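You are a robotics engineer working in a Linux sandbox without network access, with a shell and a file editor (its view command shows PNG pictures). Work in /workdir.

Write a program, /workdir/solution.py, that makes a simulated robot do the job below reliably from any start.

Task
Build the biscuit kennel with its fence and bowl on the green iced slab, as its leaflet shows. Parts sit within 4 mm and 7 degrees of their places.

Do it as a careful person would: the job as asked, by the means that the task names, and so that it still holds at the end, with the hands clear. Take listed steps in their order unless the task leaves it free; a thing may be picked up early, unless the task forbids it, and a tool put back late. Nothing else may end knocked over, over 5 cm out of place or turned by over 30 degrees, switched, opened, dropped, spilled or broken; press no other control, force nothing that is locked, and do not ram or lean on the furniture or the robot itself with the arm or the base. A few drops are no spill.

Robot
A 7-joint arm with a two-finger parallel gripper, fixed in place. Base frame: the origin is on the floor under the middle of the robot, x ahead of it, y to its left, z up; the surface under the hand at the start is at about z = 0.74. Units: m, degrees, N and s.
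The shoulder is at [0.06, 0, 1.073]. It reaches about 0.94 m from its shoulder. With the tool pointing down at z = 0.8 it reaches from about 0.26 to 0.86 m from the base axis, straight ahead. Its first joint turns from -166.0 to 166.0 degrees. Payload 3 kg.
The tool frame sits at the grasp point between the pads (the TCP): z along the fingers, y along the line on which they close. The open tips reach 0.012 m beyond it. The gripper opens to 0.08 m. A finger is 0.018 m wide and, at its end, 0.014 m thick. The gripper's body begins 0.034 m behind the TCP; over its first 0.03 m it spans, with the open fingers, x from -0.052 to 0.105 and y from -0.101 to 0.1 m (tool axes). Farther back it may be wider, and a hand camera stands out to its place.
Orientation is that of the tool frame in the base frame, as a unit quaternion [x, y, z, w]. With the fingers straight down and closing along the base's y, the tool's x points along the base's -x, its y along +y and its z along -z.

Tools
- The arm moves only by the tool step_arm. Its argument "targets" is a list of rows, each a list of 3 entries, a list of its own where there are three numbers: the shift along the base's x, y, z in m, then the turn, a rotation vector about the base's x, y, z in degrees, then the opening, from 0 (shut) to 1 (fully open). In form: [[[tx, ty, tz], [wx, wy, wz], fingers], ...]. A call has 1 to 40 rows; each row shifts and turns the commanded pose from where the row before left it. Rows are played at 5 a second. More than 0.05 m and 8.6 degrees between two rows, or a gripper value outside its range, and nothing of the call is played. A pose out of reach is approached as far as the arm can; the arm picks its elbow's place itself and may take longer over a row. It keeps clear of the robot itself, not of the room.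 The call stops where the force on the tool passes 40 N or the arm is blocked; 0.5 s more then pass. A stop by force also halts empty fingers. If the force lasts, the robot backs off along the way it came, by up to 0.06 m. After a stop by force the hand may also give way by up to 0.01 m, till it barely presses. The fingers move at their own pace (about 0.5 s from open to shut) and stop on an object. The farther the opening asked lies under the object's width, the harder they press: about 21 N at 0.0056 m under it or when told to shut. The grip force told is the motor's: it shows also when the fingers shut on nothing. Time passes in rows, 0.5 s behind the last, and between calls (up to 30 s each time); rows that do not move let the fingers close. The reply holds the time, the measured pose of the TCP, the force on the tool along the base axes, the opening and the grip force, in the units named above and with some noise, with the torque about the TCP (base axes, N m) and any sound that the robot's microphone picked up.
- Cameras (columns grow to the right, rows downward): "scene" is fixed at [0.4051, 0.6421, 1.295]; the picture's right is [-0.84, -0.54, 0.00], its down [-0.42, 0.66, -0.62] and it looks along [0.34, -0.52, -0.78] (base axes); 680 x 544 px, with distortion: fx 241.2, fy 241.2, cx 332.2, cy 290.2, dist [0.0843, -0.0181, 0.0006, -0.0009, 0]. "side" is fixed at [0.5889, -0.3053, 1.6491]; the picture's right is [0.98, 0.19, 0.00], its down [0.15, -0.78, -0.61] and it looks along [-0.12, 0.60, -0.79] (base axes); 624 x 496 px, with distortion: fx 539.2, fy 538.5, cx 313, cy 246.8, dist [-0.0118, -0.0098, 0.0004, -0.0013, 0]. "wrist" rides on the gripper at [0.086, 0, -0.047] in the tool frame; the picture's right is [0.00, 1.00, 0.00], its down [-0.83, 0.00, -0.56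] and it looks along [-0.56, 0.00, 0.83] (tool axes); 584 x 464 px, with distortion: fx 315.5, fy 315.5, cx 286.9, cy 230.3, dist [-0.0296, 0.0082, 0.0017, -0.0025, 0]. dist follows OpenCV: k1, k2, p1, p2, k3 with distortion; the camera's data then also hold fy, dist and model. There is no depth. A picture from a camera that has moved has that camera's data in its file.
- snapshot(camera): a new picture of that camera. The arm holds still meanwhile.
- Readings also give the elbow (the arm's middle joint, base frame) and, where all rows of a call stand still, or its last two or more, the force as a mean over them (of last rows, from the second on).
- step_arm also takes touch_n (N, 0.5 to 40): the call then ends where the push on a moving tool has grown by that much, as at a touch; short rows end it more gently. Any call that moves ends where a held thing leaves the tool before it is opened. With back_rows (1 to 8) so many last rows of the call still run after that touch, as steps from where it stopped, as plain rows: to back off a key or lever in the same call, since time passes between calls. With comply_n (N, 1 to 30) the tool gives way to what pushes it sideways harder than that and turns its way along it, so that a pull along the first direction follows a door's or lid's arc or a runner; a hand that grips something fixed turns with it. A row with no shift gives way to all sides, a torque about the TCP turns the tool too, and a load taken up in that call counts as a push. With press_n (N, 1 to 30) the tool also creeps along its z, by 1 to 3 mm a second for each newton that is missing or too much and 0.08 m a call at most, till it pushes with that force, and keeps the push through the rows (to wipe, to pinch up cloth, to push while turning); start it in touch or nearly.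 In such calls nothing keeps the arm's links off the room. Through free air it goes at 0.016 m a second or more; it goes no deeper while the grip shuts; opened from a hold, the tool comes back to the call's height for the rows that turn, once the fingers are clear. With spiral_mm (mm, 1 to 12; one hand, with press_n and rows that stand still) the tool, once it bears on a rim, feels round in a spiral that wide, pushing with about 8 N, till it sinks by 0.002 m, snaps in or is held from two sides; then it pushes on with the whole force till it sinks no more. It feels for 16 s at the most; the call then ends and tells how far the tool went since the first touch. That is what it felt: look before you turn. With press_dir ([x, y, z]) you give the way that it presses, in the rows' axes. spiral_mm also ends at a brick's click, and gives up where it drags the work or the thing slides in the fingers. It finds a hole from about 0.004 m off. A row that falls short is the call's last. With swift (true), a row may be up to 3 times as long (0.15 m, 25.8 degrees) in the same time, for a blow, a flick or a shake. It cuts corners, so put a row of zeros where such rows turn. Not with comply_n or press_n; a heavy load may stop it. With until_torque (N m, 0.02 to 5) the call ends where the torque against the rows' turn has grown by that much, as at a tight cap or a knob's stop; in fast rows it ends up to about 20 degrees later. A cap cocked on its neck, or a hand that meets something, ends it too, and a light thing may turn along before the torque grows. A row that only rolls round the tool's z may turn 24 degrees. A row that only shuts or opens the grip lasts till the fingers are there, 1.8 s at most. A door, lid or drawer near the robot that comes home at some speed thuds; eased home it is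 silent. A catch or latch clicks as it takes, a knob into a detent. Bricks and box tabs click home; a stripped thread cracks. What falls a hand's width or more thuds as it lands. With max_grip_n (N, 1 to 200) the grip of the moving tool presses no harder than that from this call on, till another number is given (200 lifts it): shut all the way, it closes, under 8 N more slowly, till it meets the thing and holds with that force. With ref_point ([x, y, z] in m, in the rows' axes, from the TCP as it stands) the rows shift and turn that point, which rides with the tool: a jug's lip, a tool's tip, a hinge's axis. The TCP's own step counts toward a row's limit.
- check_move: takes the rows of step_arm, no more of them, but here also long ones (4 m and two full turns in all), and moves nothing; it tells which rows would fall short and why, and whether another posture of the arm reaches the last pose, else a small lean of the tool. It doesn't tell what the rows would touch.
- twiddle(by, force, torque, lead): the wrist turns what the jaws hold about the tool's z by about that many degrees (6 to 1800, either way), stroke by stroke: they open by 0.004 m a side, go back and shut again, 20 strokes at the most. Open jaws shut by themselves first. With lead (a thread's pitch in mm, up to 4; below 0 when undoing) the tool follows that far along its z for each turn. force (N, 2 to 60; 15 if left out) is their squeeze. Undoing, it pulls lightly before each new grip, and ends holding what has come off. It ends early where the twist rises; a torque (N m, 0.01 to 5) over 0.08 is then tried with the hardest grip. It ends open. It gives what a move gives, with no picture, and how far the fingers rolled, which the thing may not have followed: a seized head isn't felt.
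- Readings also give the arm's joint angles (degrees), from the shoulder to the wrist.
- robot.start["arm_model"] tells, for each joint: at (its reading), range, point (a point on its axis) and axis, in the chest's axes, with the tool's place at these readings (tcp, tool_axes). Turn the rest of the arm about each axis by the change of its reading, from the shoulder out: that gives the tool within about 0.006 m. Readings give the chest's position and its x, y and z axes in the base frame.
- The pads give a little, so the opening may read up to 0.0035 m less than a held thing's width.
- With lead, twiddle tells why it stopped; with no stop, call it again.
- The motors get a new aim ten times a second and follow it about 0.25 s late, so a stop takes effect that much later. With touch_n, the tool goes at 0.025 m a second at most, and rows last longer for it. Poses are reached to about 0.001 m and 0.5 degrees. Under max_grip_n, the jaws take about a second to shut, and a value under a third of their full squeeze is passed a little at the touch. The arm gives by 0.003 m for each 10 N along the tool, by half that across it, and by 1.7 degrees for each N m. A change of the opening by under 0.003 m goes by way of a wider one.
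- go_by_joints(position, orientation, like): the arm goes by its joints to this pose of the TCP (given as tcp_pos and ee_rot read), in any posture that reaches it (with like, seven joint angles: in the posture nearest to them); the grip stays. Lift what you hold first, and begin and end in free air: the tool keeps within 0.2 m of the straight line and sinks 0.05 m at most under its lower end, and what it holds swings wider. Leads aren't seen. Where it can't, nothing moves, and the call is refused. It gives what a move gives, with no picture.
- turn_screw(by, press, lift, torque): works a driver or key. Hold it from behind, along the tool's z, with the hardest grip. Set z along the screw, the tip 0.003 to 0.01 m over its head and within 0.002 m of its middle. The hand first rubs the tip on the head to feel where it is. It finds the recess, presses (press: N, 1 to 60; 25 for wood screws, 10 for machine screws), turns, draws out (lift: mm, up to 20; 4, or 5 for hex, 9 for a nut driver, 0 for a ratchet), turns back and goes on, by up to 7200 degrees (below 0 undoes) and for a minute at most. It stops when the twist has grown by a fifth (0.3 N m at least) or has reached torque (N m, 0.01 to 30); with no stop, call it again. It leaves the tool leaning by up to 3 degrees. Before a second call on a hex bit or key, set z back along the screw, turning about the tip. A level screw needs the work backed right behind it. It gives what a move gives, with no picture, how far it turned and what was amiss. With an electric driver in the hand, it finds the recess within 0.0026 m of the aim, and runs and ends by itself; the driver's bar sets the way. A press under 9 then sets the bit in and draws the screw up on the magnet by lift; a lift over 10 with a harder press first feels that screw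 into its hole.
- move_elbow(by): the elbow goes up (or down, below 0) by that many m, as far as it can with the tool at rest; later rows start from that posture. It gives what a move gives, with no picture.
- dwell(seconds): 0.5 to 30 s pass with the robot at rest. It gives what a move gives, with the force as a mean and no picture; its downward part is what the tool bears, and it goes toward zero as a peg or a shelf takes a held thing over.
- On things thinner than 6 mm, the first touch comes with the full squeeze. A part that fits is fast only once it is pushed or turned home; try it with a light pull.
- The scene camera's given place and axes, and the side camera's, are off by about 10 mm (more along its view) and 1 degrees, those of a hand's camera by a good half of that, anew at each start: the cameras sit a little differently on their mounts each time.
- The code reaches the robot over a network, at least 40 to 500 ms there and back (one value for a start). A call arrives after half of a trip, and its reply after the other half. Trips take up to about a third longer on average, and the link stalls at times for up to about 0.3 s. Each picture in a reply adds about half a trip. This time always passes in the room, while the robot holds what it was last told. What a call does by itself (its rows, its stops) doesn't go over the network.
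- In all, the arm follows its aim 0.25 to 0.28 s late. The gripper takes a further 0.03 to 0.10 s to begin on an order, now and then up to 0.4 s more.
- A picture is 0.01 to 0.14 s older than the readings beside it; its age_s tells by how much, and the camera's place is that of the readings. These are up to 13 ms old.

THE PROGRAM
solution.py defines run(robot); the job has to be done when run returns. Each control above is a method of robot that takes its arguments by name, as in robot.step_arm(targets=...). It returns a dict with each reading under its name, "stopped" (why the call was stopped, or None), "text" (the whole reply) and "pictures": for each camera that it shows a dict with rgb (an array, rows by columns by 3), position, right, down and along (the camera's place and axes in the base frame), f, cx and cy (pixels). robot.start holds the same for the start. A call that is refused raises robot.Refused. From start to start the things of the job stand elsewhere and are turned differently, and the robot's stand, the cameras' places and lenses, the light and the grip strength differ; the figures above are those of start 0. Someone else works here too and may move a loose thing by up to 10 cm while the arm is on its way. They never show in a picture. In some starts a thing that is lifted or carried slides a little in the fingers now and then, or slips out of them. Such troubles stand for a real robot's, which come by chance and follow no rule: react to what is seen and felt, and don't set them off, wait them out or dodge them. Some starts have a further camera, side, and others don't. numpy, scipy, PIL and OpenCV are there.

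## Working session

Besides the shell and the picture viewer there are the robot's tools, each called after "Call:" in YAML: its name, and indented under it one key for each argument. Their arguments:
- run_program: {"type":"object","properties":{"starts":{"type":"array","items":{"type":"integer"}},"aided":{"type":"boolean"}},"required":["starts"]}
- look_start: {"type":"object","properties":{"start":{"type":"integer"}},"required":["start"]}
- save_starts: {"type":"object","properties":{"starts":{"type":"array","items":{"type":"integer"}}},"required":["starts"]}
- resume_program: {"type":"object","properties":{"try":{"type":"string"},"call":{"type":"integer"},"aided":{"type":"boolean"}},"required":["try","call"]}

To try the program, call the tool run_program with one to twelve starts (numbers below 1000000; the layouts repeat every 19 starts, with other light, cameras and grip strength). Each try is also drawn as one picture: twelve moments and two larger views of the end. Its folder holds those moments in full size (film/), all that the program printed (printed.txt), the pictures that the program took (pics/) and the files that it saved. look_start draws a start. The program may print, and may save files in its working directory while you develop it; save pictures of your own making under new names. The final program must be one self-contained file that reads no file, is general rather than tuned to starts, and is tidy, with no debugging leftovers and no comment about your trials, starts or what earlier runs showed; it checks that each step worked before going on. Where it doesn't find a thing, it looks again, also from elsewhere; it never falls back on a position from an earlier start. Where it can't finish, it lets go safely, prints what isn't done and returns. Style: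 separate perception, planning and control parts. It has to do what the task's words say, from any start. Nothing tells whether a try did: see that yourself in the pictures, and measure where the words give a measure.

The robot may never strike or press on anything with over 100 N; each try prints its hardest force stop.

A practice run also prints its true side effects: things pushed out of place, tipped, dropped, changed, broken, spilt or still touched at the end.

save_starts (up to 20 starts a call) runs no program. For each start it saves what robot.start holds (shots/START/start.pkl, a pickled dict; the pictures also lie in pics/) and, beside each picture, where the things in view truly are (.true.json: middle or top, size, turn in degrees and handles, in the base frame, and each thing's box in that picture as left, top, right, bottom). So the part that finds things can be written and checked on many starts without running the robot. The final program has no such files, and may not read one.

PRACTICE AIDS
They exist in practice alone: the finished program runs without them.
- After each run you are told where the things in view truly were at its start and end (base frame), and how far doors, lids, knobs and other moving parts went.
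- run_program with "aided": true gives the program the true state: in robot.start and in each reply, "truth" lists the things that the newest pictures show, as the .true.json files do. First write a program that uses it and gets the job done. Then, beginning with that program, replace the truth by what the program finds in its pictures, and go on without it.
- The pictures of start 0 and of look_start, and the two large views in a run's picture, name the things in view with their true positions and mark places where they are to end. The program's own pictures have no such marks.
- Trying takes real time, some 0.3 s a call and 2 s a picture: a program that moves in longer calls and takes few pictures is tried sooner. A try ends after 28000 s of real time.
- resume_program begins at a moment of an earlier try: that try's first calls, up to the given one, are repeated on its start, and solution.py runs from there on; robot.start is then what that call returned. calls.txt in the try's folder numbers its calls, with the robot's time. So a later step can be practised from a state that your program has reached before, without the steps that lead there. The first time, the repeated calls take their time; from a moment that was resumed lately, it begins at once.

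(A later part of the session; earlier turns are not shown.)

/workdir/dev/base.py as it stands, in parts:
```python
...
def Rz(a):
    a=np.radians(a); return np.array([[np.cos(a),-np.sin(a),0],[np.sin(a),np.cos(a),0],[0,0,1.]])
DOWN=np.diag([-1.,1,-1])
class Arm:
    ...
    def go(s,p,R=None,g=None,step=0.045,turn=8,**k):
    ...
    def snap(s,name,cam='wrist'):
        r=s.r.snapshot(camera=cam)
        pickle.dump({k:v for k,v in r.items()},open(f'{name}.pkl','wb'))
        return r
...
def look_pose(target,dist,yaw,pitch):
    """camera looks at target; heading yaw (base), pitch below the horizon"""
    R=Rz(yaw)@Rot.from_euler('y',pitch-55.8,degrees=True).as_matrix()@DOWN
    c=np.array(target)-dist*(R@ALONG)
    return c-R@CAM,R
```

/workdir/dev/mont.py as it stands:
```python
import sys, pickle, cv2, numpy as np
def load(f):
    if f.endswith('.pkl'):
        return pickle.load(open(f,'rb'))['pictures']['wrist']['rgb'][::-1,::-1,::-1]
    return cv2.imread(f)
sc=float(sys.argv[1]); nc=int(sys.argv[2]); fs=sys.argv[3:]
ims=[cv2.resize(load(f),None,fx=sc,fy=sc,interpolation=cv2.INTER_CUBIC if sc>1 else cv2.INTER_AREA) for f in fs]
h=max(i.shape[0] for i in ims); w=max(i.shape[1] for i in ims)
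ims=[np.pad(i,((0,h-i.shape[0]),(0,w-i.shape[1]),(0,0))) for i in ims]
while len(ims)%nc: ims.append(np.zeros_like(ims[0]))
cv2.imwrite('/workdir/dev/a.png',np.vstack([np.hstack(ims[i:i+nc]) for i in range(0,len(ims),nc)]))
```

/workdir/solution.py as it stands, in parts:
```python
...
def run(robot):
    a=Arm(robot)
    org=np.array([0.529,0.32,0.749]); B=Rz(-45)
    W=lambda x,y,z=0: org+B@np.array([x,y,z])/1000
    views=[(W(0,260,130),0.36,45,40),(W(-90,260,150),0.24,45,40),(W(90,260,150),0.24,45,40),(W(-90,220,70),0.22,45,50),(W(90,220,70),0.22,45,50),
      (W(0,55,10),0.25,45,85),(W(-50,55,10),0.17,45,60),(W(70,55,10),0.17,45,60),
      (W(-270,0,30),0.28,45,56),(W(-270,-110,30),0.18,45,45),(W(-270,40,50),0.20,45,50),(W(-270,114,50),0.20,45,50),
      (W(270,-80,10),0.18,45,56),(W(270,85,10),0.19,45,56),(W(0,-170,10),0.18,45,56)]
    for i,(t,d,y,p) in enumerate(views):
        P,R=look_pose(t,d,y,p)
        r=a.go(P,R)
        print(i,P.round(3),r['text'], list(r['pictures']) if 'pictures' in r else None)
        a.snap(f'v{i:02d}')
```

View /workdir/dev/a.png

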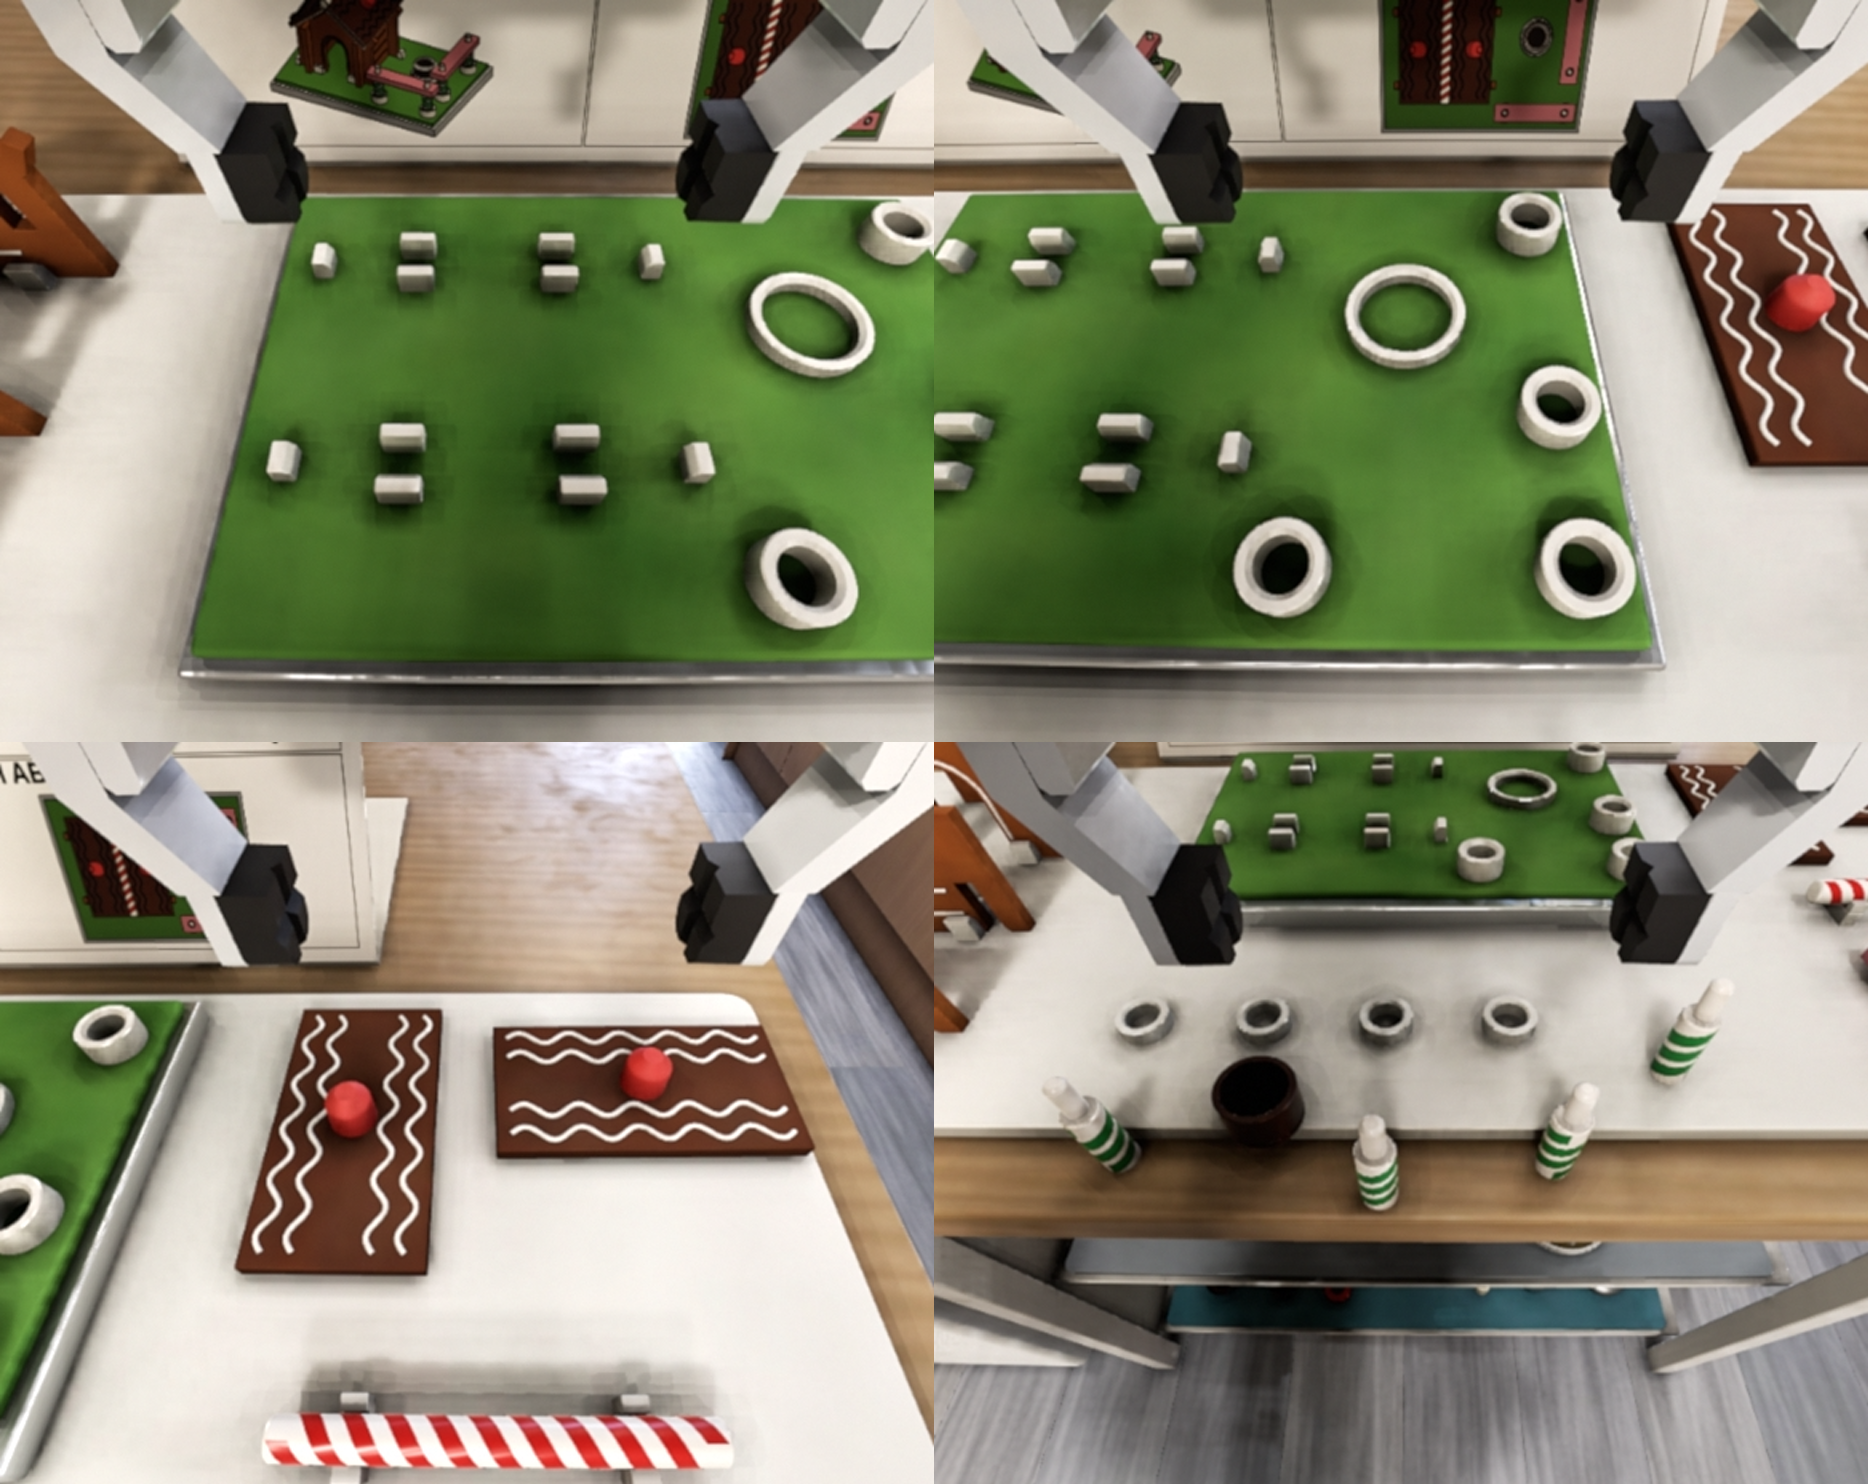

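View /workdir/runs/002_start0/film.png

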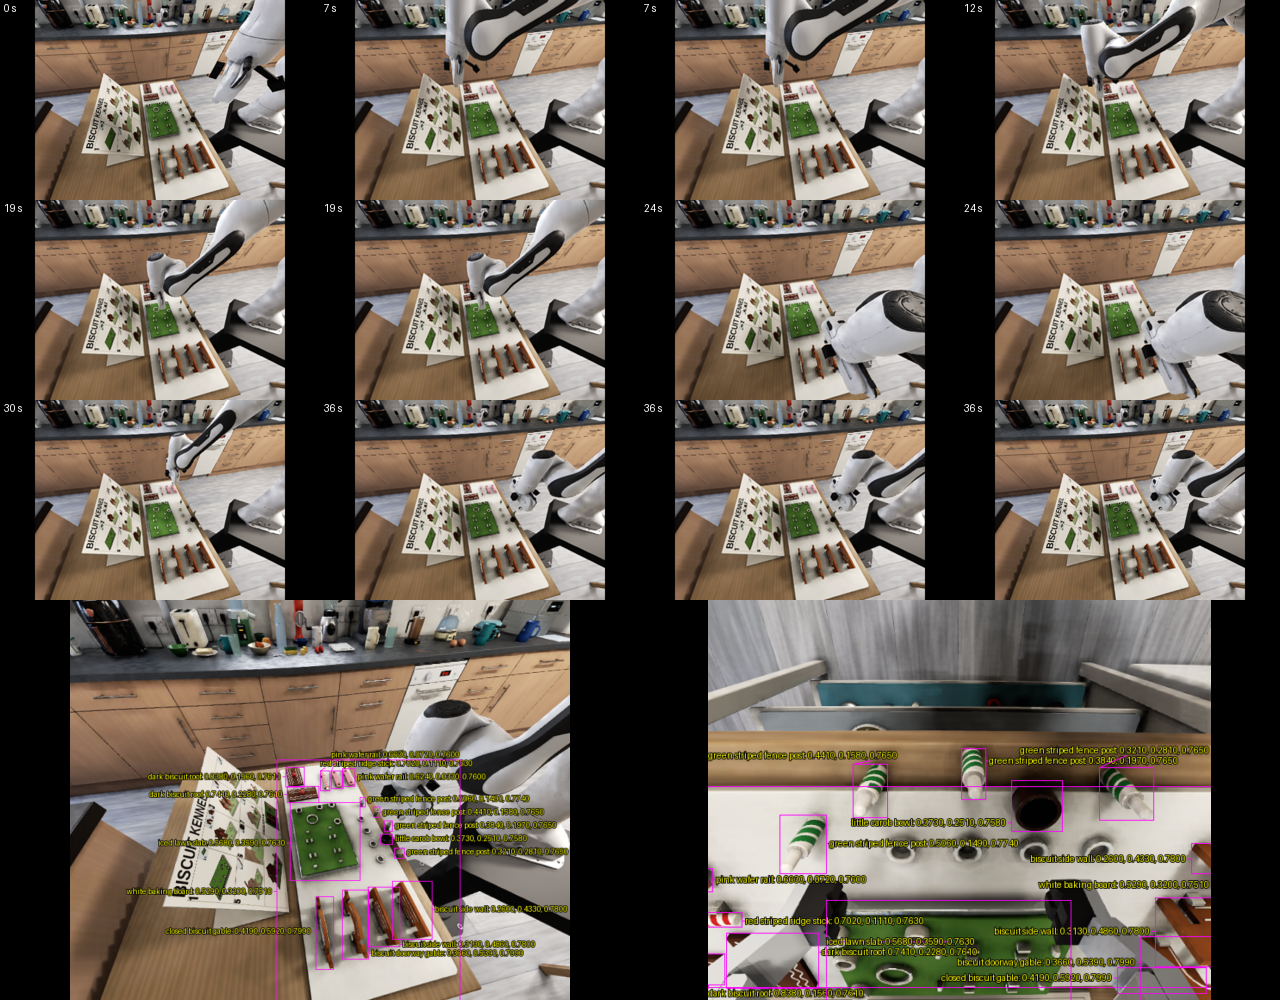

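```bash
cd /workdir; cat > dev/e2.py <<'E'
def run(robot):
    a=Arm(robot)
    org=np.array([0.529,0.32,0.749]); B=Rz(-45)
    W=lambda x,y,z=0: org+B@np.array([x,y,z])/1000
    def err(r): return ((np.array(r['tcp_pos'])-a.p)*1000).round(1), Rot.from_matrix(Rot.from_quat(r['ee_rot']).as_matrix()@a.R.T).as_rotvec(degrees=True).round(2)
    views=[(W(-50,55,10),0.2,-45,56),(W(60,55,10),0.16,-45,56),(W(60,55,10),0.2,0,70),(W(-50,55,10),0.16,90,70),(W(-50,55,10),0.16,135,56),(W(70,55,10),0.16,135,56),
      (W(0,-20,20),0.16,45,35),(W(110,20,20),0.15,45,40),(W(-50,10,20),0.14,-45,45),
      (W(-270,80,50),0.24,-45,50),(W(-270,-70,40),0.2,-45,50),(W(-270,40,40),0.25,-100,50),(W(-270,-70,40),0.22,-110,50),
      (W(-270,114,60),0.22,0,40),(W(-270,40,60),0.2,45,35),(W(-270,-110,30),0.17,45,30),(W(-270,-110,30),0.2,90,40),
      (W(-30,-170,20),0.15,45,30),(W(105,-137,25),0.13,45,35),(W(-61,-159,10),0.14,90,50),
      (W(270,-110,10),0.14,45,40),(W(270,-90,10),0.17,45,85),(W(270,-90,10),0.16,-45,45),(W(215,85,10),0.16,-45,45),(W(215,85,10),0.18,45,80),(W(270,85,15),0.16,45,35)]
    for i,(t,d,y,p) in enumerate(views):
        P,R=look_pose(t,d,y,p)
        if np.linalg.norm(P-a.p)>0.05:
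            a.go([a.p[0],a.p[1],max(a.p[2],0.93)]); a.go([P[0],P[1],max(P[2],0.93)],R)
        r=a.go(P,R); e=err(r)
        r=robot.dwell(seconds=0.5); e1=err(r)
        r=robot.dwell(seconds=1.0); e2=err(r)
        print(i,*e,*e1,*e2,r['joint angles'])
        a.snap(f'w{i:02d}')
    a.go([a.p[0],a.p[1],1.0]); a.go([0.55,0.05,1.15],DOWN)
    c=robot.start['pictures']['side']; al=c['along']; ri=c['right']
    for i,(x,g) in enumerate([(-al,1.0),(-al,0.15),(np.cross(al,ri),0.15)]):
        R=np.column_stack([x,np.cross(ri,x),ri]); R=Rot.from_matrix(R).as_matrix()
        r=a.go(c['position']+0.5*al+0.06*ri,R,g); r=robot.dwell(seconds=1.0); print(*err(r),r['joint angles'])
        a.snap(f'h{i}','side'); a.snap(f'g{i}')
E
cat dev/base.py dev/e2.py > solution.py
python3 - <<'E'
import sys,re; sys.path.insert(0,'/workdir/dev')
from base import *
org=np.array([0.529,0.32,0.749]); B=Rz(-45)
W=lambda x,y,z=0: org+B@np.array([x,y,z])/1000
src=open('/workdir/dev/e2.py').read()
views=eval(src[src.index('views=')+6:src.index('    for i,(t')].strip())
box=np.array([[x,y,-0.034] for x in(-.052,.105) for y in (-.1,.1)])
for i,v in enumerate(views):
    P,R=look_pose(*v); q=(P+box@R.T-org)@B*1000; print(i,(B.T@(P-org)*1000).round(), q[:,2].min().round(), q[:,1].max().round())
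E
```

```text
0 [-76.  55. 128.] 162.0 155.0
1 [56. 55. 95.] 129.0 155.0
2 [ 62.  57. 131.] 151.0 170.0
3 [-62.  67.  94.] 114.0 179.0
4 [-46.  55.  95.] 129.0 155.0
5 [74. 55. 95.] 129.0 155.0
6 [  0. -54.  98.] 93.0 -17.0
7 [110.   1.  95.] 99.0 41.0
8 [-56.  10.  89.] 103.0 110.0
9 [-334.   80.  196.] 219.0 180.0
10 [-308.  -70.  155.] 178.0 30.0
11 [-310.   98.  193.] 217.0 243.0
12 [-292.  -24.  170.] 194.0 116.0
13 [-322.   62.  180.] 184.0 162.0
14 [-270.  -27.  161.] 156.0 10.0
15 [-270. -159.  110.] 95.0 -127.0
16 [-229. -151.  137.] 141.0 -51.0
17 [ -30. -202.   90.] 75.0 -170.0
18 [ 105. -146.   86.] 81.0 -110.0
19 [ -61. -159.   79.] 102.0 -54.0
20 [ 270. -122.   78.] 82.0 -81.0
21 [270. -53.  96.] 101.0 9.0
22 [250. -90.  93.] 107.0 10.0
23 [195.  85.  93.] 107.0 185.0
24 [215. 113. 109.] 119.0 174.0
25 [270.  51.  93.] 88.0 88.0
```

```bash
cd /workdir; cat > dev/geo.py <<'E'
import pickle, numpy as np, cv2, json
from base import *
def ray(p,u,v):
    K=np.array([[p['f'],0,p['cx']],[0,p['fy'],p['cy']],[0,0,1]])
    x,y=cv2.undistortPoints(np.array([[[u,v]]],float),K,np.array(p['dist'],float))[0,0]
    d=x*p['right']+y*p['down']+p['along']; return p['position'],d/np.linalg.norm(d)
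def tri(rs):
    A=sum(np.eye(3)-np.outer(d,d) for o,d in rs); b=sum((np.eye(3)-np.outer(d,d))@o for o,d in rs); return np.linalg.solve(A,b)
def proj(p,X):
    q=(X-p['position'])@np.array([p['right'],p['down'],p['along']]).T
    K=np.array([[p['f'],0,p['cx']],[0,p['fy'],p['cy']],[0,0,1]])
    return cv2.projectPoints(q.reshape(-1,1,3),np.zeros(3),np.zeros(3),K,np.array(p['dist'],float))[0].reshape(-1,2)
E
cd dev; python3 - <<'E'
from geo import *
org=np.array([0.529,0.32,0.749]); B=Rz(-45)
d=pickle.load(open('../shots/0/start.pkl','rb'))['pictures']
p=d['side']
# floor hits in the side picture
def hit(p,u,v,z):
    o,dd=ray(p,u,v); return (B.T@(o+dd*(z-o[2])/dd[2]-org)*1000).round()
print('table corner',hit(p,165,193,0.74),hit(p,420,85,.74))
for uv in [(200,345),(175,285),(150,240),(130,200)]: print(uv,hit(p,*uv,0.0))
for s in (4,6,10,14,18):
    pass
ims=[cv2.imread(f'../shots/{s}/pics/000_side.png') for s in range(0,12)]
ims=[cv2.resize(i,(480,384)) for i in ims]
cv2.imwrite('/workdir/dev/a.png',np.vstack([np.hstack(ims[i*4:i*4+4]) for i in range(3)]))
E
```

```text
table corner [-423. -203.   -9.] [-410.  561.   -9.]
(200, 345) [-441. -240. -749.]
(175, 285) [-713. -206. -749.]
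(150, 240) [-961. -197. -749.]
(130, 200) [-1206.  -180.  -749.]
```

View /workdir/dev/a.png

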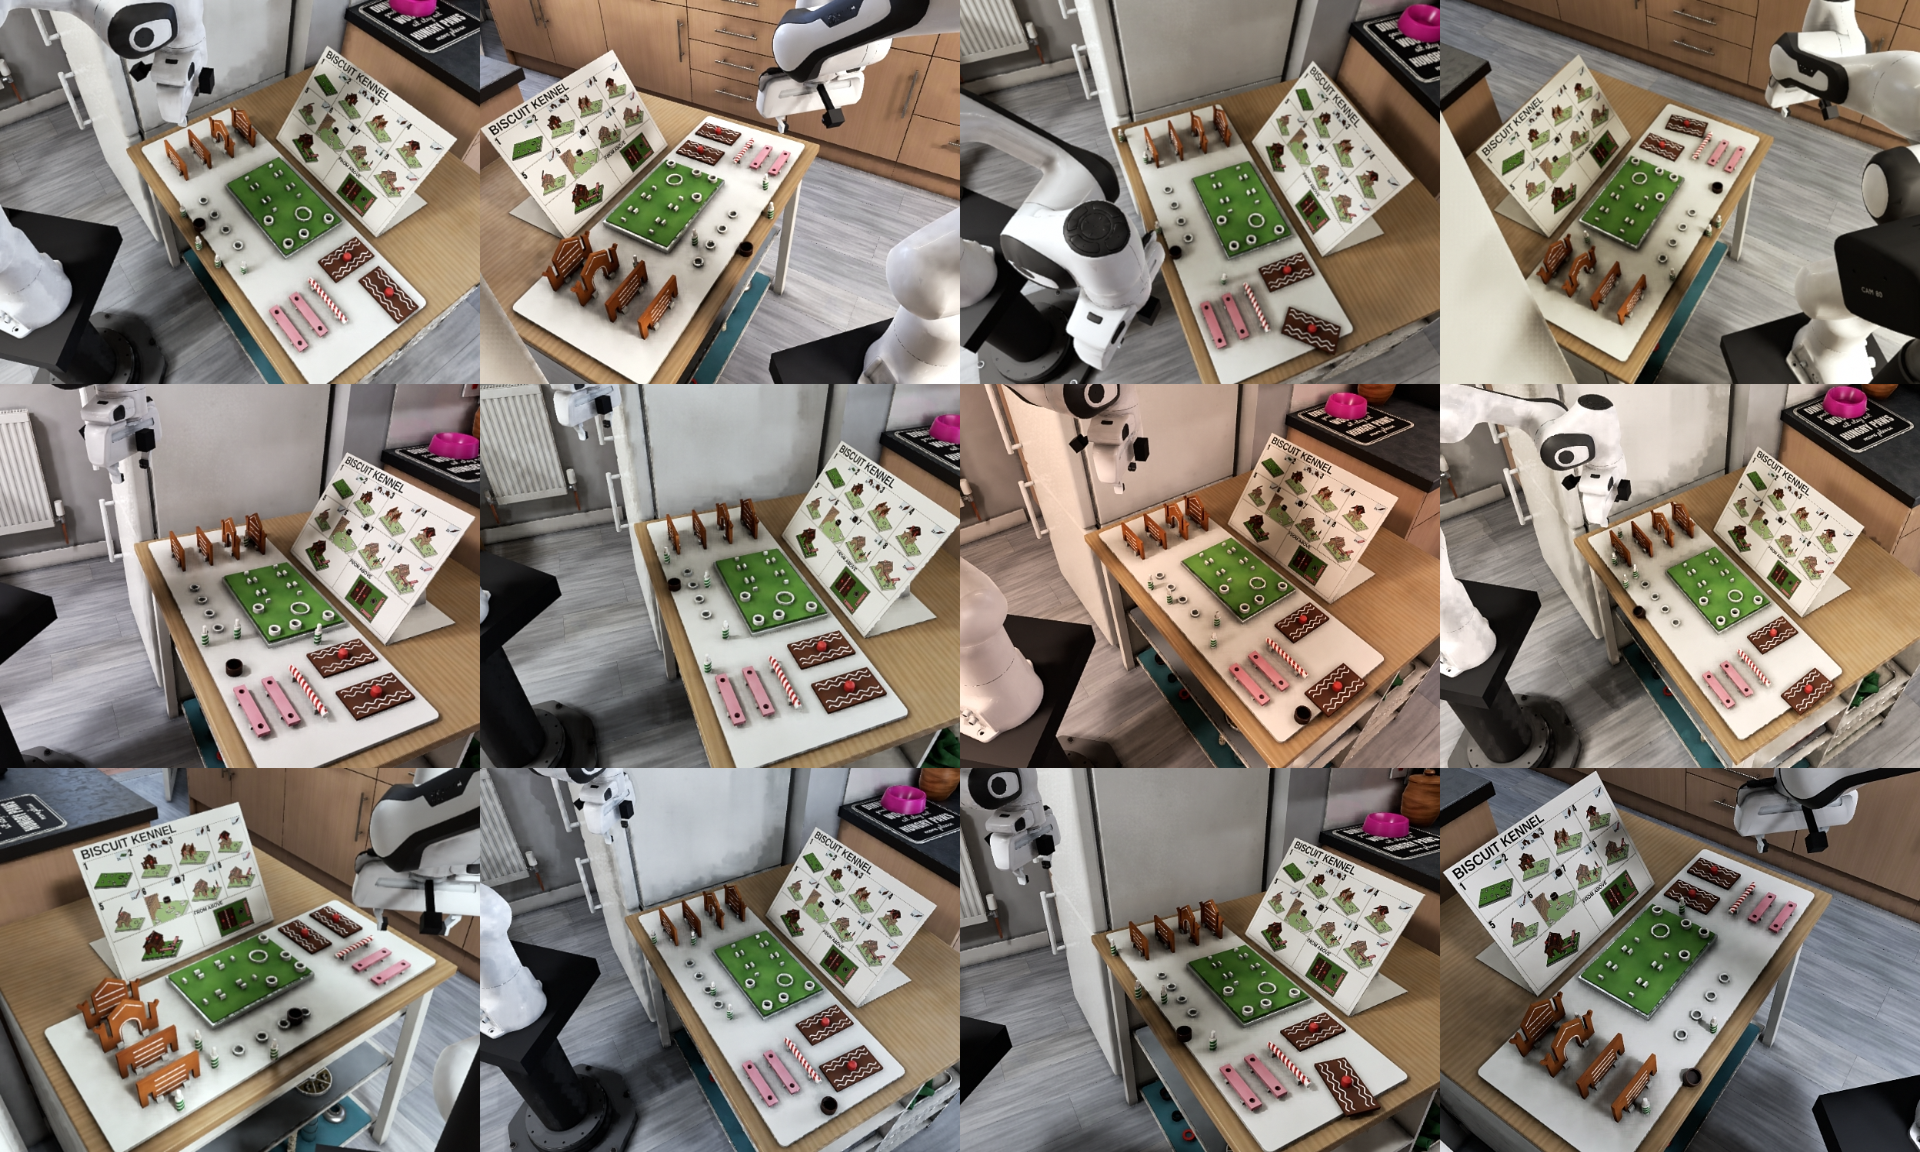

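```bash
cd /workdir; python3 - <<'E'
s=open('dev/e2.py').read()
s=s.replace("(W(-270,80,50),0.24,-45,50),(W(-270,-70,40),0.2,-45,50),(W(-270,40,40),0.25,-100,50),(W(-270,-70,40),0.22,-110,50),","(W(-250,80,50),0.22,-45,65),(W(-250,-70,40),0.2,-45,65),(W(-270,40,40),0.25,-135,56),(W(-270,-70,40),0.22,-135,56),")
s=s.replace("(W(-270,114,60),0.22,0,40)","(W(-300,80,40),0.3,135,45)")
open('dev/e2.py','w').write(s)
import sys,re; sys.path.insert(0,'/workdir/dev')
from base import *
org=np.array([0.529,0.32,0.749]); B=Rz(-45)
W=lambda x,y,z=0: org+B@np.array([x,y,z])/1000
src=s
views=eval(src[src.index('views=')+6:src.index('    for i,(t')].strip())
box=np.array([[x,y,-0.034] for x in(-.052,.105) for y in (-.1,.1)])
for i,v in enumerate(views):
    P,R=look_pose(*v); q=(P+box@R.T-org)@B*1000
    if 8<i<17: print(i,(B.T@(P-org)*1000).round(), q[:,2].min().round(), q[:,1].max().round(), q[:,0].min().round())
E
cat dev/base.py dev/e2.py > solution.py
```

```text
9 [-266.   80.  189.] 214.0 180.0 -364.0
10 [-257.  -70.  161.] 186.0 30.0 -355.0
11 [-270.   94.  200.] 234.0 199.0 -370.0
12 [-270.  -33.  175.] 209.0 72.0 -370.0
13 [-181.   80.  222.] 236.0 180.0 -226.0
14 [-270.  -27.  161.] 156.0 10.0 -370.0
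15 [-270. -159.  110.] 95.0 -127.0 -370.0
16 [-229. -151.  137.] 141.0 -51.0 -329.0
```

```bash
cd /workdir; python3 - <<'E'
s=open('dev/e2.py').read()
s=s.replace("0.25,-135,56","0.25,225,56").replace("0.22,-135,56","0.22,225,56")
s=s.replace("""        if np.linalg.norm(P-a.p)>0.05:
            a.go([a.p[0],a.p[1],max(a.p[2],0.93)]); a.go([P[0],P[1],max(P[2],0.93)],R)
""","""        a.go([a.p[0],a.p[1],max(a.p[2],0.93)])
        if abs(y-py)>120: a.go(a.p,Rz((y+py)/2)@DOWN)
        py=y
        a.go([P[0],P[1],max(P[2],0.93)],R)
""").replace("    for i,(t,d,y,p)","    py=0\n    for i,(t,d,y,p)")
open('dev/e2.py','w').write(s)
E
cat dev/base.py dev/e2.py > solution.py
```

```text
(no output)
```

Call:
run_program:
  starts: [0]

```text
start 0: the program ran to its end; ended at 219 s after 171 calls; force stops 0; side effects: none; picture: runs/003_start0/film.png
truly, at the start (base frame, m): closed biscuit gable middle [0.419, 0.592, 0.799], turned -45.0 degrees; biscuit doorway gable middle [0.366, 0.539, 0.799], turned -45.0 degrees; biscuit side wall middle [0.313, 0.486, 0.78], turned -45.0 degrees; biscuit side wall middle [0.26, 0.433, 0.78], turned -45.0 degrees; dark biscuit roof middle [0.741, 0.228, 0.761], turned -45.0 degrees; dark biscuit roof middle [0.838, 0.156, 0.761], turned -134.0 degrees; red striped ridge stick middle [0.702, 0.111, 0.763], turned 45.0 degrees; green striped fence post middle [0.384, 0.197, 0.765], turned 127.0 degrees; green striped fence post middle [0.321, 0.281, 0.765], turned -143.0 degrees; green striped fence post middle [0.506, 0.149, 0.774], turned 91.0 degrees; green striped fence post middle [0.441, 0.158, 0.765], turned -148.0 degrees; pink wafer rail middle [0.663, 0.072, 0.76], turned -45.0 degrees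; pink wafer rail middle [0.624, 0.033, 0.76], turned -45.0 degrees; little carob bowl middle [0.373, 0.251, 0.758], turned -179.0 degrees; white baking board middle [0.529, 0.32, 0.751], turned -45.0 degrees; iced lawn slab middle [0.568, 0.359, 0.763], turned -45.0 degrees
truly, at the end (base frame, m): closed biscuit gable middle [0.419, 0.592, 0.799], turned -45.0 degrees; biscuit doorway gable middle [0.366, 0.539, 0.799], turned -45.0 degrees; biscuit side wall middle [0.313, 0.486, 0.78], turned -45.0 degrees; biscuit side wall middle [0.26, 0.433, 0.78], turned -45.0 degrees; dark biscuit roof middle [0.741, 0.228, 0.761], turned -45.0 degrees; dark biscuit roof middle [0.838, 0.156, 0.761], turned -134.0 degrees; red striped ridge stick middle [0.702, 0.111, 0.763], turned 45.0 degrees; green striped fence post middle [0.384, 0.197, 0.765], turned 127.0 degrees; green striped fence post middle [0.321, 0.281, 0.765], turned -143.0 degrees; green striped fence post middle [0.506, 0.149, 0.774], turned 91.0 degrees; green striped fence post middle [0.441, 0.158, 0.765], turned -148.0 degrees; pink wafer rail middle [0.663, 0.072, 0.76], turned -45.0 degrees; pink wafer rail middle [0.624, 0.033, 0.76], turned -45.0 degrees; little carob bowl middle [0.373, 0.251, 0.758], turned -179.0 degrees
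0.2] [ 0.07  0.23 -0.23] [-0.1 -0.3 -0.2] [ 0.07  0.23 -0.23] [20.5, 16.2, 42.3, 126.4, -16.0, 42.4, -151.3]
13 [-1.7 -1.8 -0.2] [-0.2   0.09  0.13] [-1.7 -1.7 -0.2] [-0.2   0.09  0.13] [-1.7 -1.7 -0.2] [-0.2   0.09  0.13] [25.5, 23.5, 26.4, 105.3, 0.6, 52.6, -85.6]
14 [-1.2 -1.6 -2.9] [ 0.23 -0.31  0.09] [-0.9 -1.8 -2.7] [ 0.23 -0.31  0.09] [-0.9 -1.8 -2.8] [ 0.23 -0.31  0.09] [57.7, 11.3, 2.1, 138.3, -30.1, 11.4, 43.2]
15 [ 1.4  0.3 -1.1] [ 0.16 -0.07  0.3 ] [ 1.3  0.1 -1.1] [ 0.15 -0.04  0.26] [ 1.3  0.1 -1.1] [ 0.15 -0.04  0.26] [50.2, 6.9, 8.5, 149.2, -101.8, 6.8, 113.5]
16 [ 0.5  0.8 -0.4] [ 0.29  0.17 -0.06] [ 0.1  1.  -0.7] [ 0.14 -0.    0.  ] [ 0.1  1.  -0.7] [ 0.14 -0.    0.  ] [129.7, -4.5, -67.0, 159.3, 20.8, 8.9, -47.9]
17 [-0.4 -0.1 -1.3] [ 0.1  -0.07  0.03] [-0.6 -0.1 -1.3] [ 0.1  -0.07  0.03] [-0.6 -0.1 -1.3] [ 0.1  -0.07  0.03] [38.2, 9.5, -15.8, 172.5, -25.8, -28.4, 3.7]
18 [-2.8 -0.7  0.9] [ 0.39 -0.12  0.13] [-2.9 -0.9  0.7] [0.25 0.18 0.26] [-2.9 -0.9  0.7] [0.25 0.18 0.26] [141.2, -22.5, -139.5, 148.8, -62.3, -1.2, 14.9]
19 [-1.4  1.   1.1] [ 0.2   0.17 -0.07] [-1.   1.1  0.2] [ 0.11  0.08 -0.08] [-1.1  1.1  0.2] [ 0.11  0.08 -0.08] [142.5, -21.5, -116.0, 154.5, -47.0, 19.0, -20.4]
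20 [-1.6 -0.  -0.7] [ 0.33 -0.13  0.17] [-1.9  0.2 -0.2] [ 0.32 -0.14  0.28] [-1.9  0.2 -0.2] [ 0.32 -0.14  0.28] [128.7, -40.6, -131.0, 126.4, -47.7, 21.6, -13.4]
21 [-2.1 -0.8 -0.9] [ 0.1  -0.06  0.07] [-2.3 -0.9 -1.4] [ 0.1  -0.06  0.07] [-2.3 -0.9 -1.4] [ 0.1  -0.06  0.07] [155.7, -60.8, -125.8, 80.9, -54.8, 93.6, -6.4]
22 [-1.9 -0.8 -1.2] [ 0.16 -0.19  0.14] [-1.8 -0.5 -1.2] [ 0.16 -0.19  0.14] [-1.8 -0.5 -1.1] [ 0.16 -0.19  0.14] [141.4, -37.2, -132.0, 119.7, -58.8, 41.2, 94.4]
23 [-2.4 -1.1  0.6] [ 0.16 -0.19  0.14] [-2.2 -1.4  0.3] [ 0.16 -0.19  0.14] [-2.2 -1.4  0.3] [ 0.16 -0.19  0.14] [162.5, -57.5, -128.6, 88.6, -62.6, 60.1, 99.3]
24 [-15.8  -2.1   1.4] [  0.12 -19.09 -42.26] [-16.   -1.9   1.4] [  0.12 -19.09 -42.26] [-16.   -1.9   1.4] [  0.12 -19.09 -42.26] [163.1, -86.0, -95.0, 63.7, -84.2, 97.3, 45.7]
25 [-15.1  -0.5  -2.4] [ 24.21   4.9  -39.49] [-15.3  -0.6  -2.7] [ 24.13   4.86 -39.63] [-15.3  -0.6  -2.8] [ 24.13   4.86 -39.63] [127.8, -83.8, -108.1, 103.3, -93.2, 36.2, 52.6]
[-16.3  -0.8   1.7] [40.74 22.27  4.22] [70.0, -66.4, -66.7, 138.5, -114.8, 14.3, -37.9]
[-16.3  -0.8   1.7] [40.74 22.27  4.22] [70.0, -66.4, -66.7, 138.5, -114.8, 14.3, -37.9]
[-16.4  -1.9   0.2] [44.19  4.37 13.92] [82.5, -99.2, -72.0, 140.0, -148.6, 21.9, 53.1]
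```

```bash
cd /workdir; head -13 runs/003_start0/printed.txt; python3 dev/mont.py 1.1 3 runs/003_start0/w0[89].pkl runs/003_start0/w1[0-9].pkl
```

```text
0 [ 0.4 -2.3 -2.1] [-0.05  0.07 -0.03] [-0.  -2.5 -2.5] [-0.05  0.07 -0.03] [-0.  -2.5 -2.6] [-0.05  0.07 -0.03] [43.3, 26.0, -1.3, 113.6, 1.2, 40.6, 86.3]
1 [1.2 1.4 1.4] [-0.05  0.07 -0.03] [0.7 1.3 0.9] [-0.05  0.07 -0.03] [0.9 1.2 1. ] [-0.05  0.07 -0.03] [33.8, 32.5, -3.7, 107.8, 3.4, 39.9, 73.1]
2 [-2.5  1.2  0.9] [ 0.1   0.05 -0.13] [-2.7  0.7  0.7] [ 0.1   0.05 -0.13] [-2.4  0.4  0.5] [ 0.1   0.05 -0.13] [24.1, 34.8, 4.9, 95.5, 4.5, 62.3, 25.9]
3 [-0.9  1.8  0. ] [ 0.15 -0.06  0.17] [-0.2  1.2 -0.6] [-0.02 -0.07  0.09] [-0.2  1.2 -0.6] [-0.02 -0.07  0.09] [31.5, 36.6, 13.5, 100.3, -22.4, 55.9, -32.3]
4 [0.9 1.3 2.6] [ 0.01 -0.18 -0.18] [1.  1.  2.3] [ 0.01 -0.18 -0.18] [1.  1.  2.3] [ 0.01 -0.18 -0.18] [17.9, 32.1, 22.4, 112.0, -19.1, 39.4, -82.8]
5 [ 0.2 -0.8  0.8] [-0.05 -0.03 -0.03] [-0.4 -0.8  0.1] [-0.01  0.08 -0.03] [-0.5 -0.8  0.1] [-0.01  0.08 -0.03] [9.4, 34.9, 20.5, 106.9, -18.0, 41.3, -94.8]
6 [-0.2 -4.1  1.2] [ 0.11  0.03 -0.04] [-0.4 -4.2  1.3] [ 0.11  0.03 -0.04] [-0.4 -4.2  1.3] [ 0.11  0.03 -0.04] [14.3, 16.6, 18.9, 146.8, 10.1, -3.0, -23.7]
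7 [-1.8 -3.6  2.8] [-0.08 -0.04  0.1 ] [-1.7 -3.7  2.8] [-0.08 -0.04  0.1 ] [-1.7 -3.7  2.8] [-0.08 -0.04  0.1 ] [9.0, 25.3, 13.8, 127.7, 2.0, 13.2, -26.1]
8 [ 1.2 -1.4 -0.8] [-0.11  0.04 -0.  ] [ 0.8 -1.5 -0.9] [-0.16 -0.06  0.11] [ 0.8 -1.5 -0.9] [-0.22  0.09  0.09] [42.3, 25.0, -1.0, 122.8, -19.3, 33.2, 102.6]
9 [-1.4 -2.3 -1.8] [-0.13 -0.07 -0.2 ] [-1.4 -2.4 -1.9] [-0.19  0.08 -0.19] [-1.4 -2.4 -1.9] [-0.19  0.08 -0.19] [45.9, 26.5, 12.6, 103.8, 4.4, 48.5, 99.5]
10 [-1.5  0.5  1.1] [-0.13 -0.08 -0.05] [-1.4  0.3  1.1] [-0.09  0.03 -0.2 ] [-1.5  0.3  1. ] [-0.19  0.08 -0.19] [44.7, 7.7, 16.2, 136.5, 11.8, 34.3, 96.2]
11 [-0.4  0.3 -1.2] [ 0.07  0.23 -0.23] [-0.4  0.3 -1.2] [ 0.07  0.23 -0.23] [-0.4  0.3 -1.2] [ 0.07  0.23 -0.23] [29.0, 33.9, 35.8, 96.2, -22.7, 57.1, -152.2]
12 [-0.6 -0.9  0.2] [ 0.01  0.08 -0.23] [-0.1 -0.3 -0.2] [ 0.07  0.23 -0.23] [-0.1 -0.3 -0.2] [ 0.07  0.23 -0.23] [20.5, 16.2, 42.3, 126.4, -16.0, 42.4, -151.3]
```

View /workdir/dev/a.png

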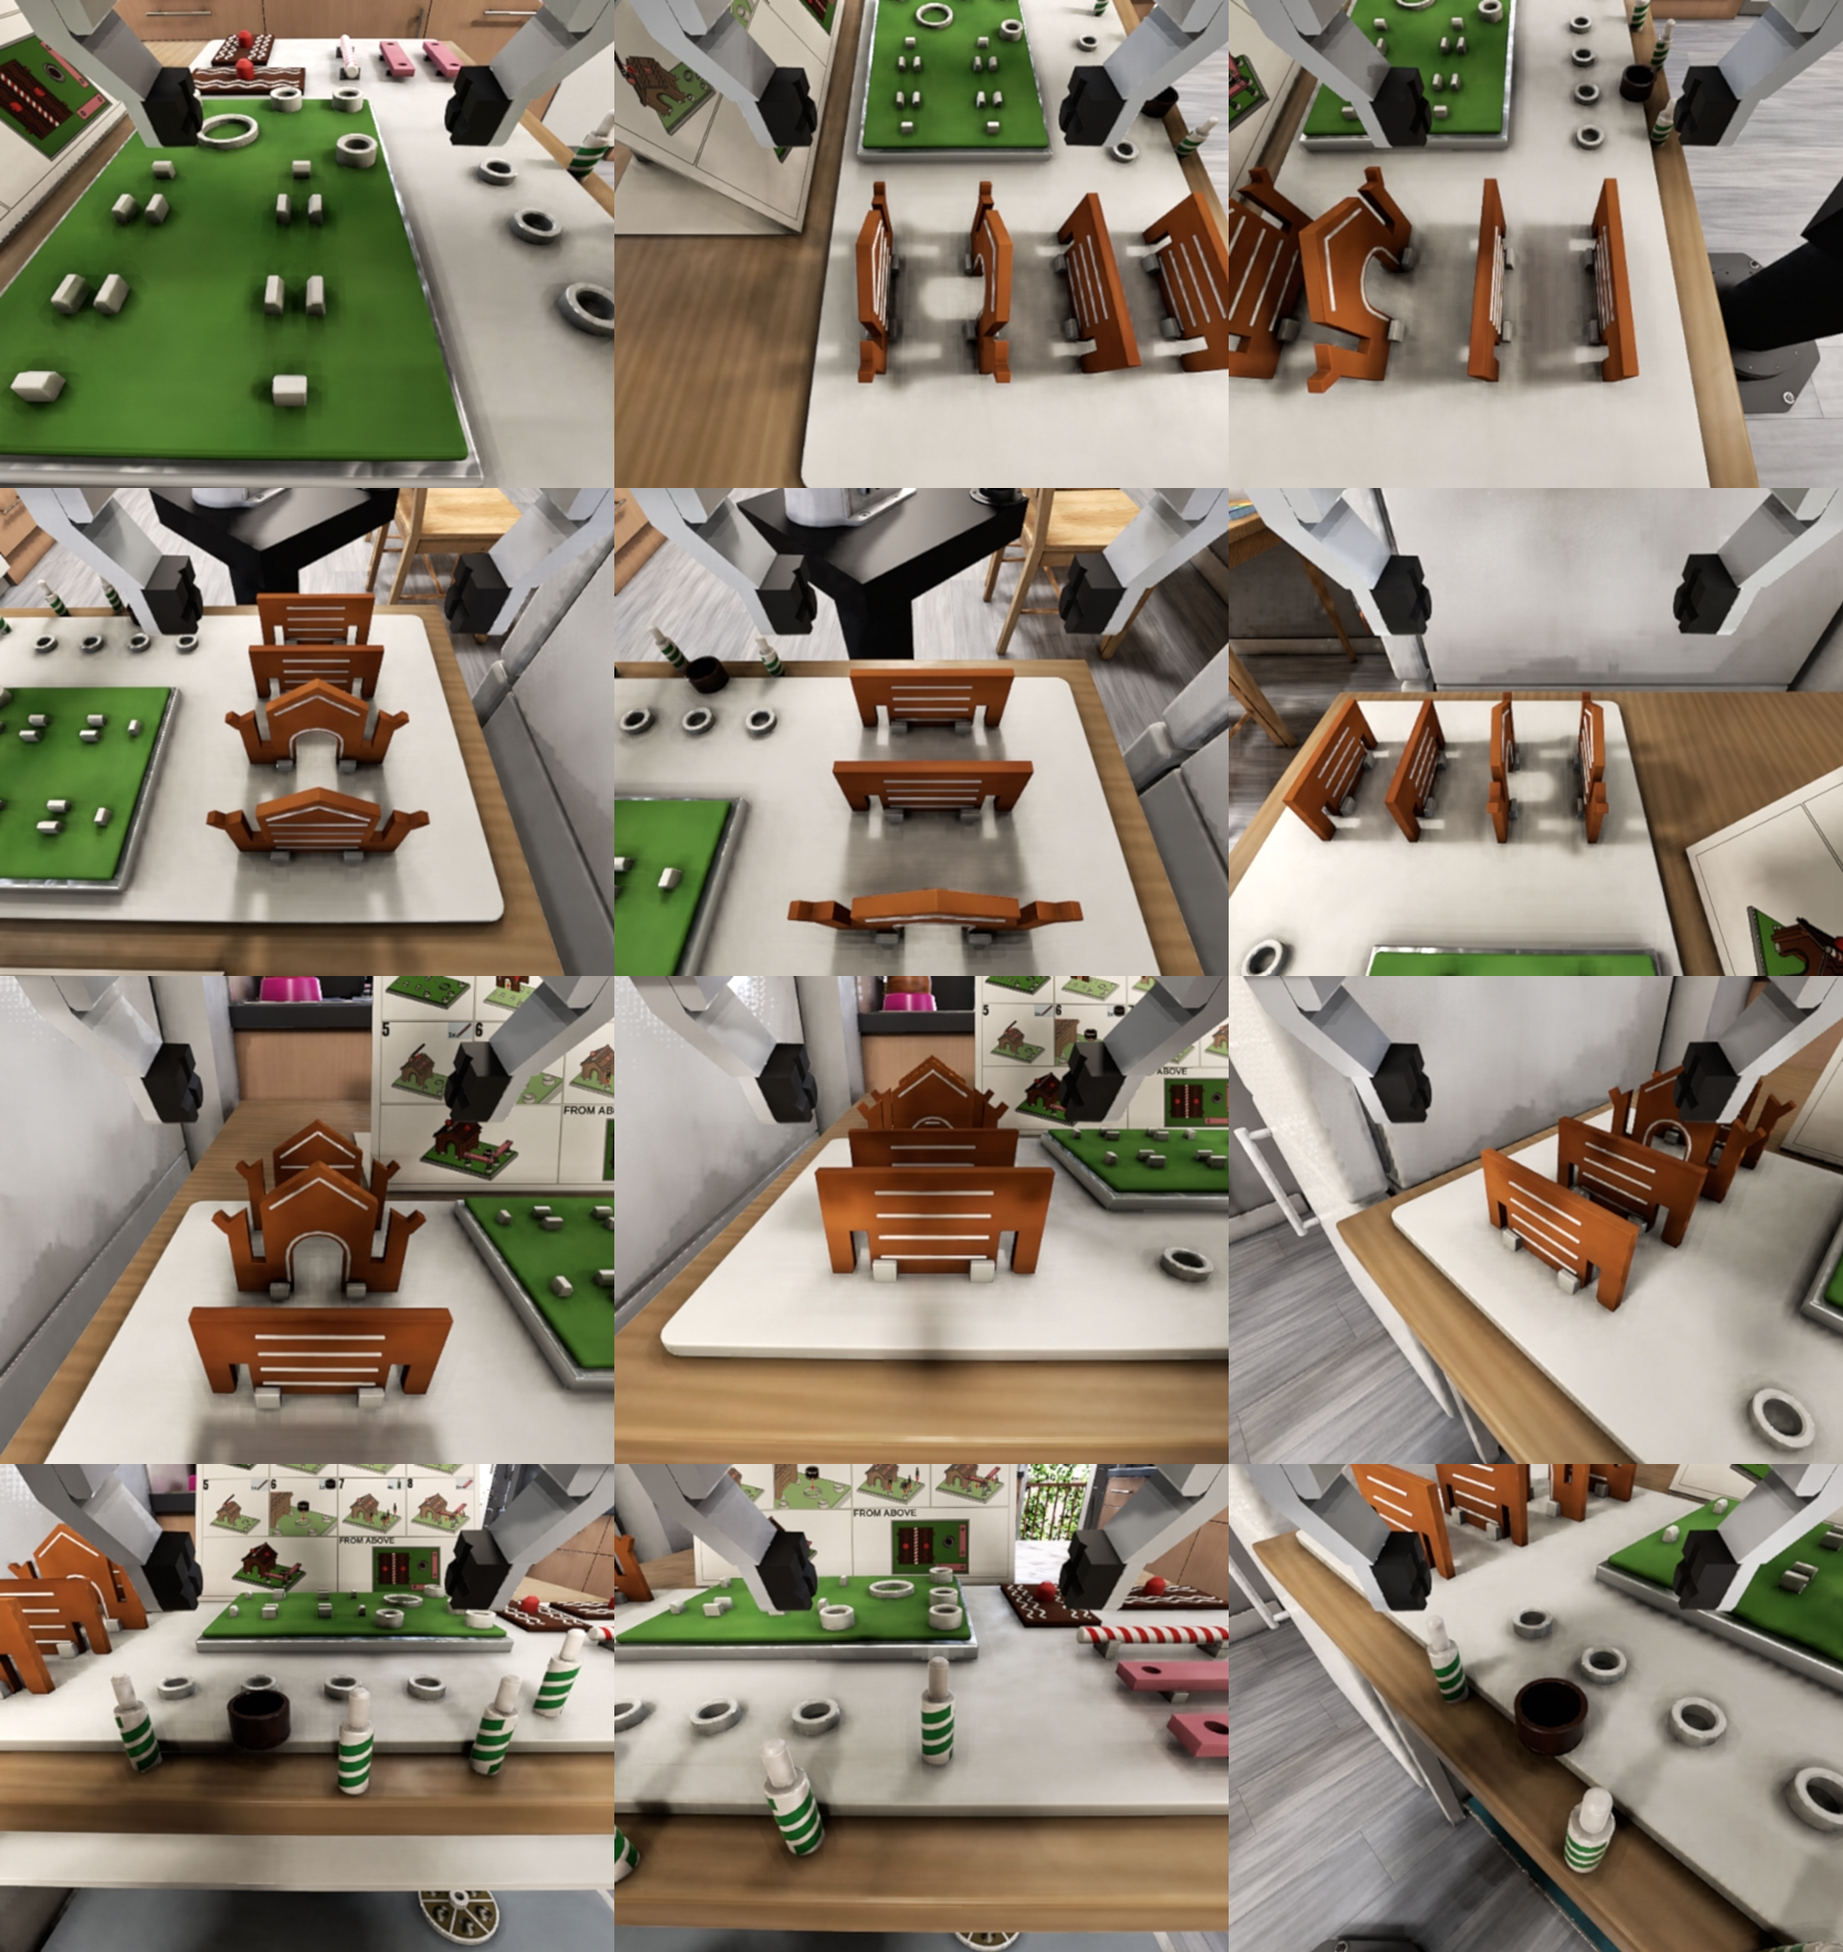

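```bash
cd /workdir/dev; cat > ba.py <<'E'
from geo import *
import glob, itertools
from scipy.optimize import least_squares
fs=sorted(glob.glob('../runs/002_start0/v*.pkl'))+sorted(glob.glob('../runs/003_start0/w*.pkl'))
P=[pickle.load(open(f,'rb'))['pictures']['wrist'] for f in fs]
sift=cv2.SIFT_create(contrastThreshold=0.02)
mask=np.ones((464,584),np.uint8); mask[320:,:180]=0; mask[320:,385:]=0
F=[]
for p in P:
    g=cv2.cvtColor(p['rgb'],cv2.COLOR_RGB2GRAY); k,d=sift.detectAndCompute(g,mask)
    uv=np.array([x.pt for x in k])-0.25
    K=np.array([[p['f'],0,p['cx']],[0,p['fy'],p['cy']],[0,0,1]])
    n=cv2.undistortPoints(uv.reshape(-1,1,2),K,np.array(p['dist'],float)).reshape(-1,2)
    F.append((np.c_[n,np.ones(len(n))],d,np.array([x.size for x in k])))
Rs=np.array([Rot.from_matrix(np.array([p['right'],p['down'],p['along']]).T).as_matrix() for p in P]); Cs=np.array([p['position'] for p in P])
I=[];J=[];A=[];Bv=[]
bf=cv2.BFMatcher()
for i,j in itertools.combinations(range(len(P)),2):
    if np.linalg.norm(Cs[i]-Cs[j])>0.3: continue
    for m,n in bf.knnMatch(F[i][1],F[j][1],k=2):
        if m.distance<0.7*n.distance and F[i][2][m.queryIdx]<6:
            I.append(i);J.append(j);A.append(F[i][0][m.queryIdx]);Bv.append(F[j][0][m.trainIdx])
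I,J,A,Bv=map(np.array,(I,J,A,Bv))
def res(x):
    dR=Rot.from_rotvec(x[3:6],degrees=True).as_matrix()
    R=Rs@dR; C=Cs+Rs@x[:3]/1000
    a=np.einsum('nij,nj->ni',R[I],A); b=np.einsum('nij,nj->ni',R[J],Bv); t=C[J]-C[I]
    e=np.einsum('ni,ni->n',np.cross(a,b),t)
    return 315*e/np.sqrt((np.cross(a,t)**2).sum(1)+(np.cross(b,t)**2).sum(1))
x=np.zeros(6)
for sc in (5,2,1,.4):
    x=least_squares(res,x,loss='cauchy',f_scale=sc).x; r=res(x); print(x.round(2),(abs(r)<1).sum(),len(r),np.median(abs(r[abs(r)<1.5])))
np.save('he0.npy',x)
E
python3 ba.py
```

```text
[  2.77   2.14 -10.12   0.07   0.35   0.03] 4258 10322 0.22028593529714724
[ 2.92  1.84 -9.45  0.02  0.35  0.01] 4272 10322 0.18101900458090248
[ 2.98  1.82 -9.32  0.02  0.34  0.01] 4267 10322 0.1783481601800254
[ 3.03  1.84 -9.24  0.01  0.34  0.  ] 4266 10322 0.17627210042330949
```

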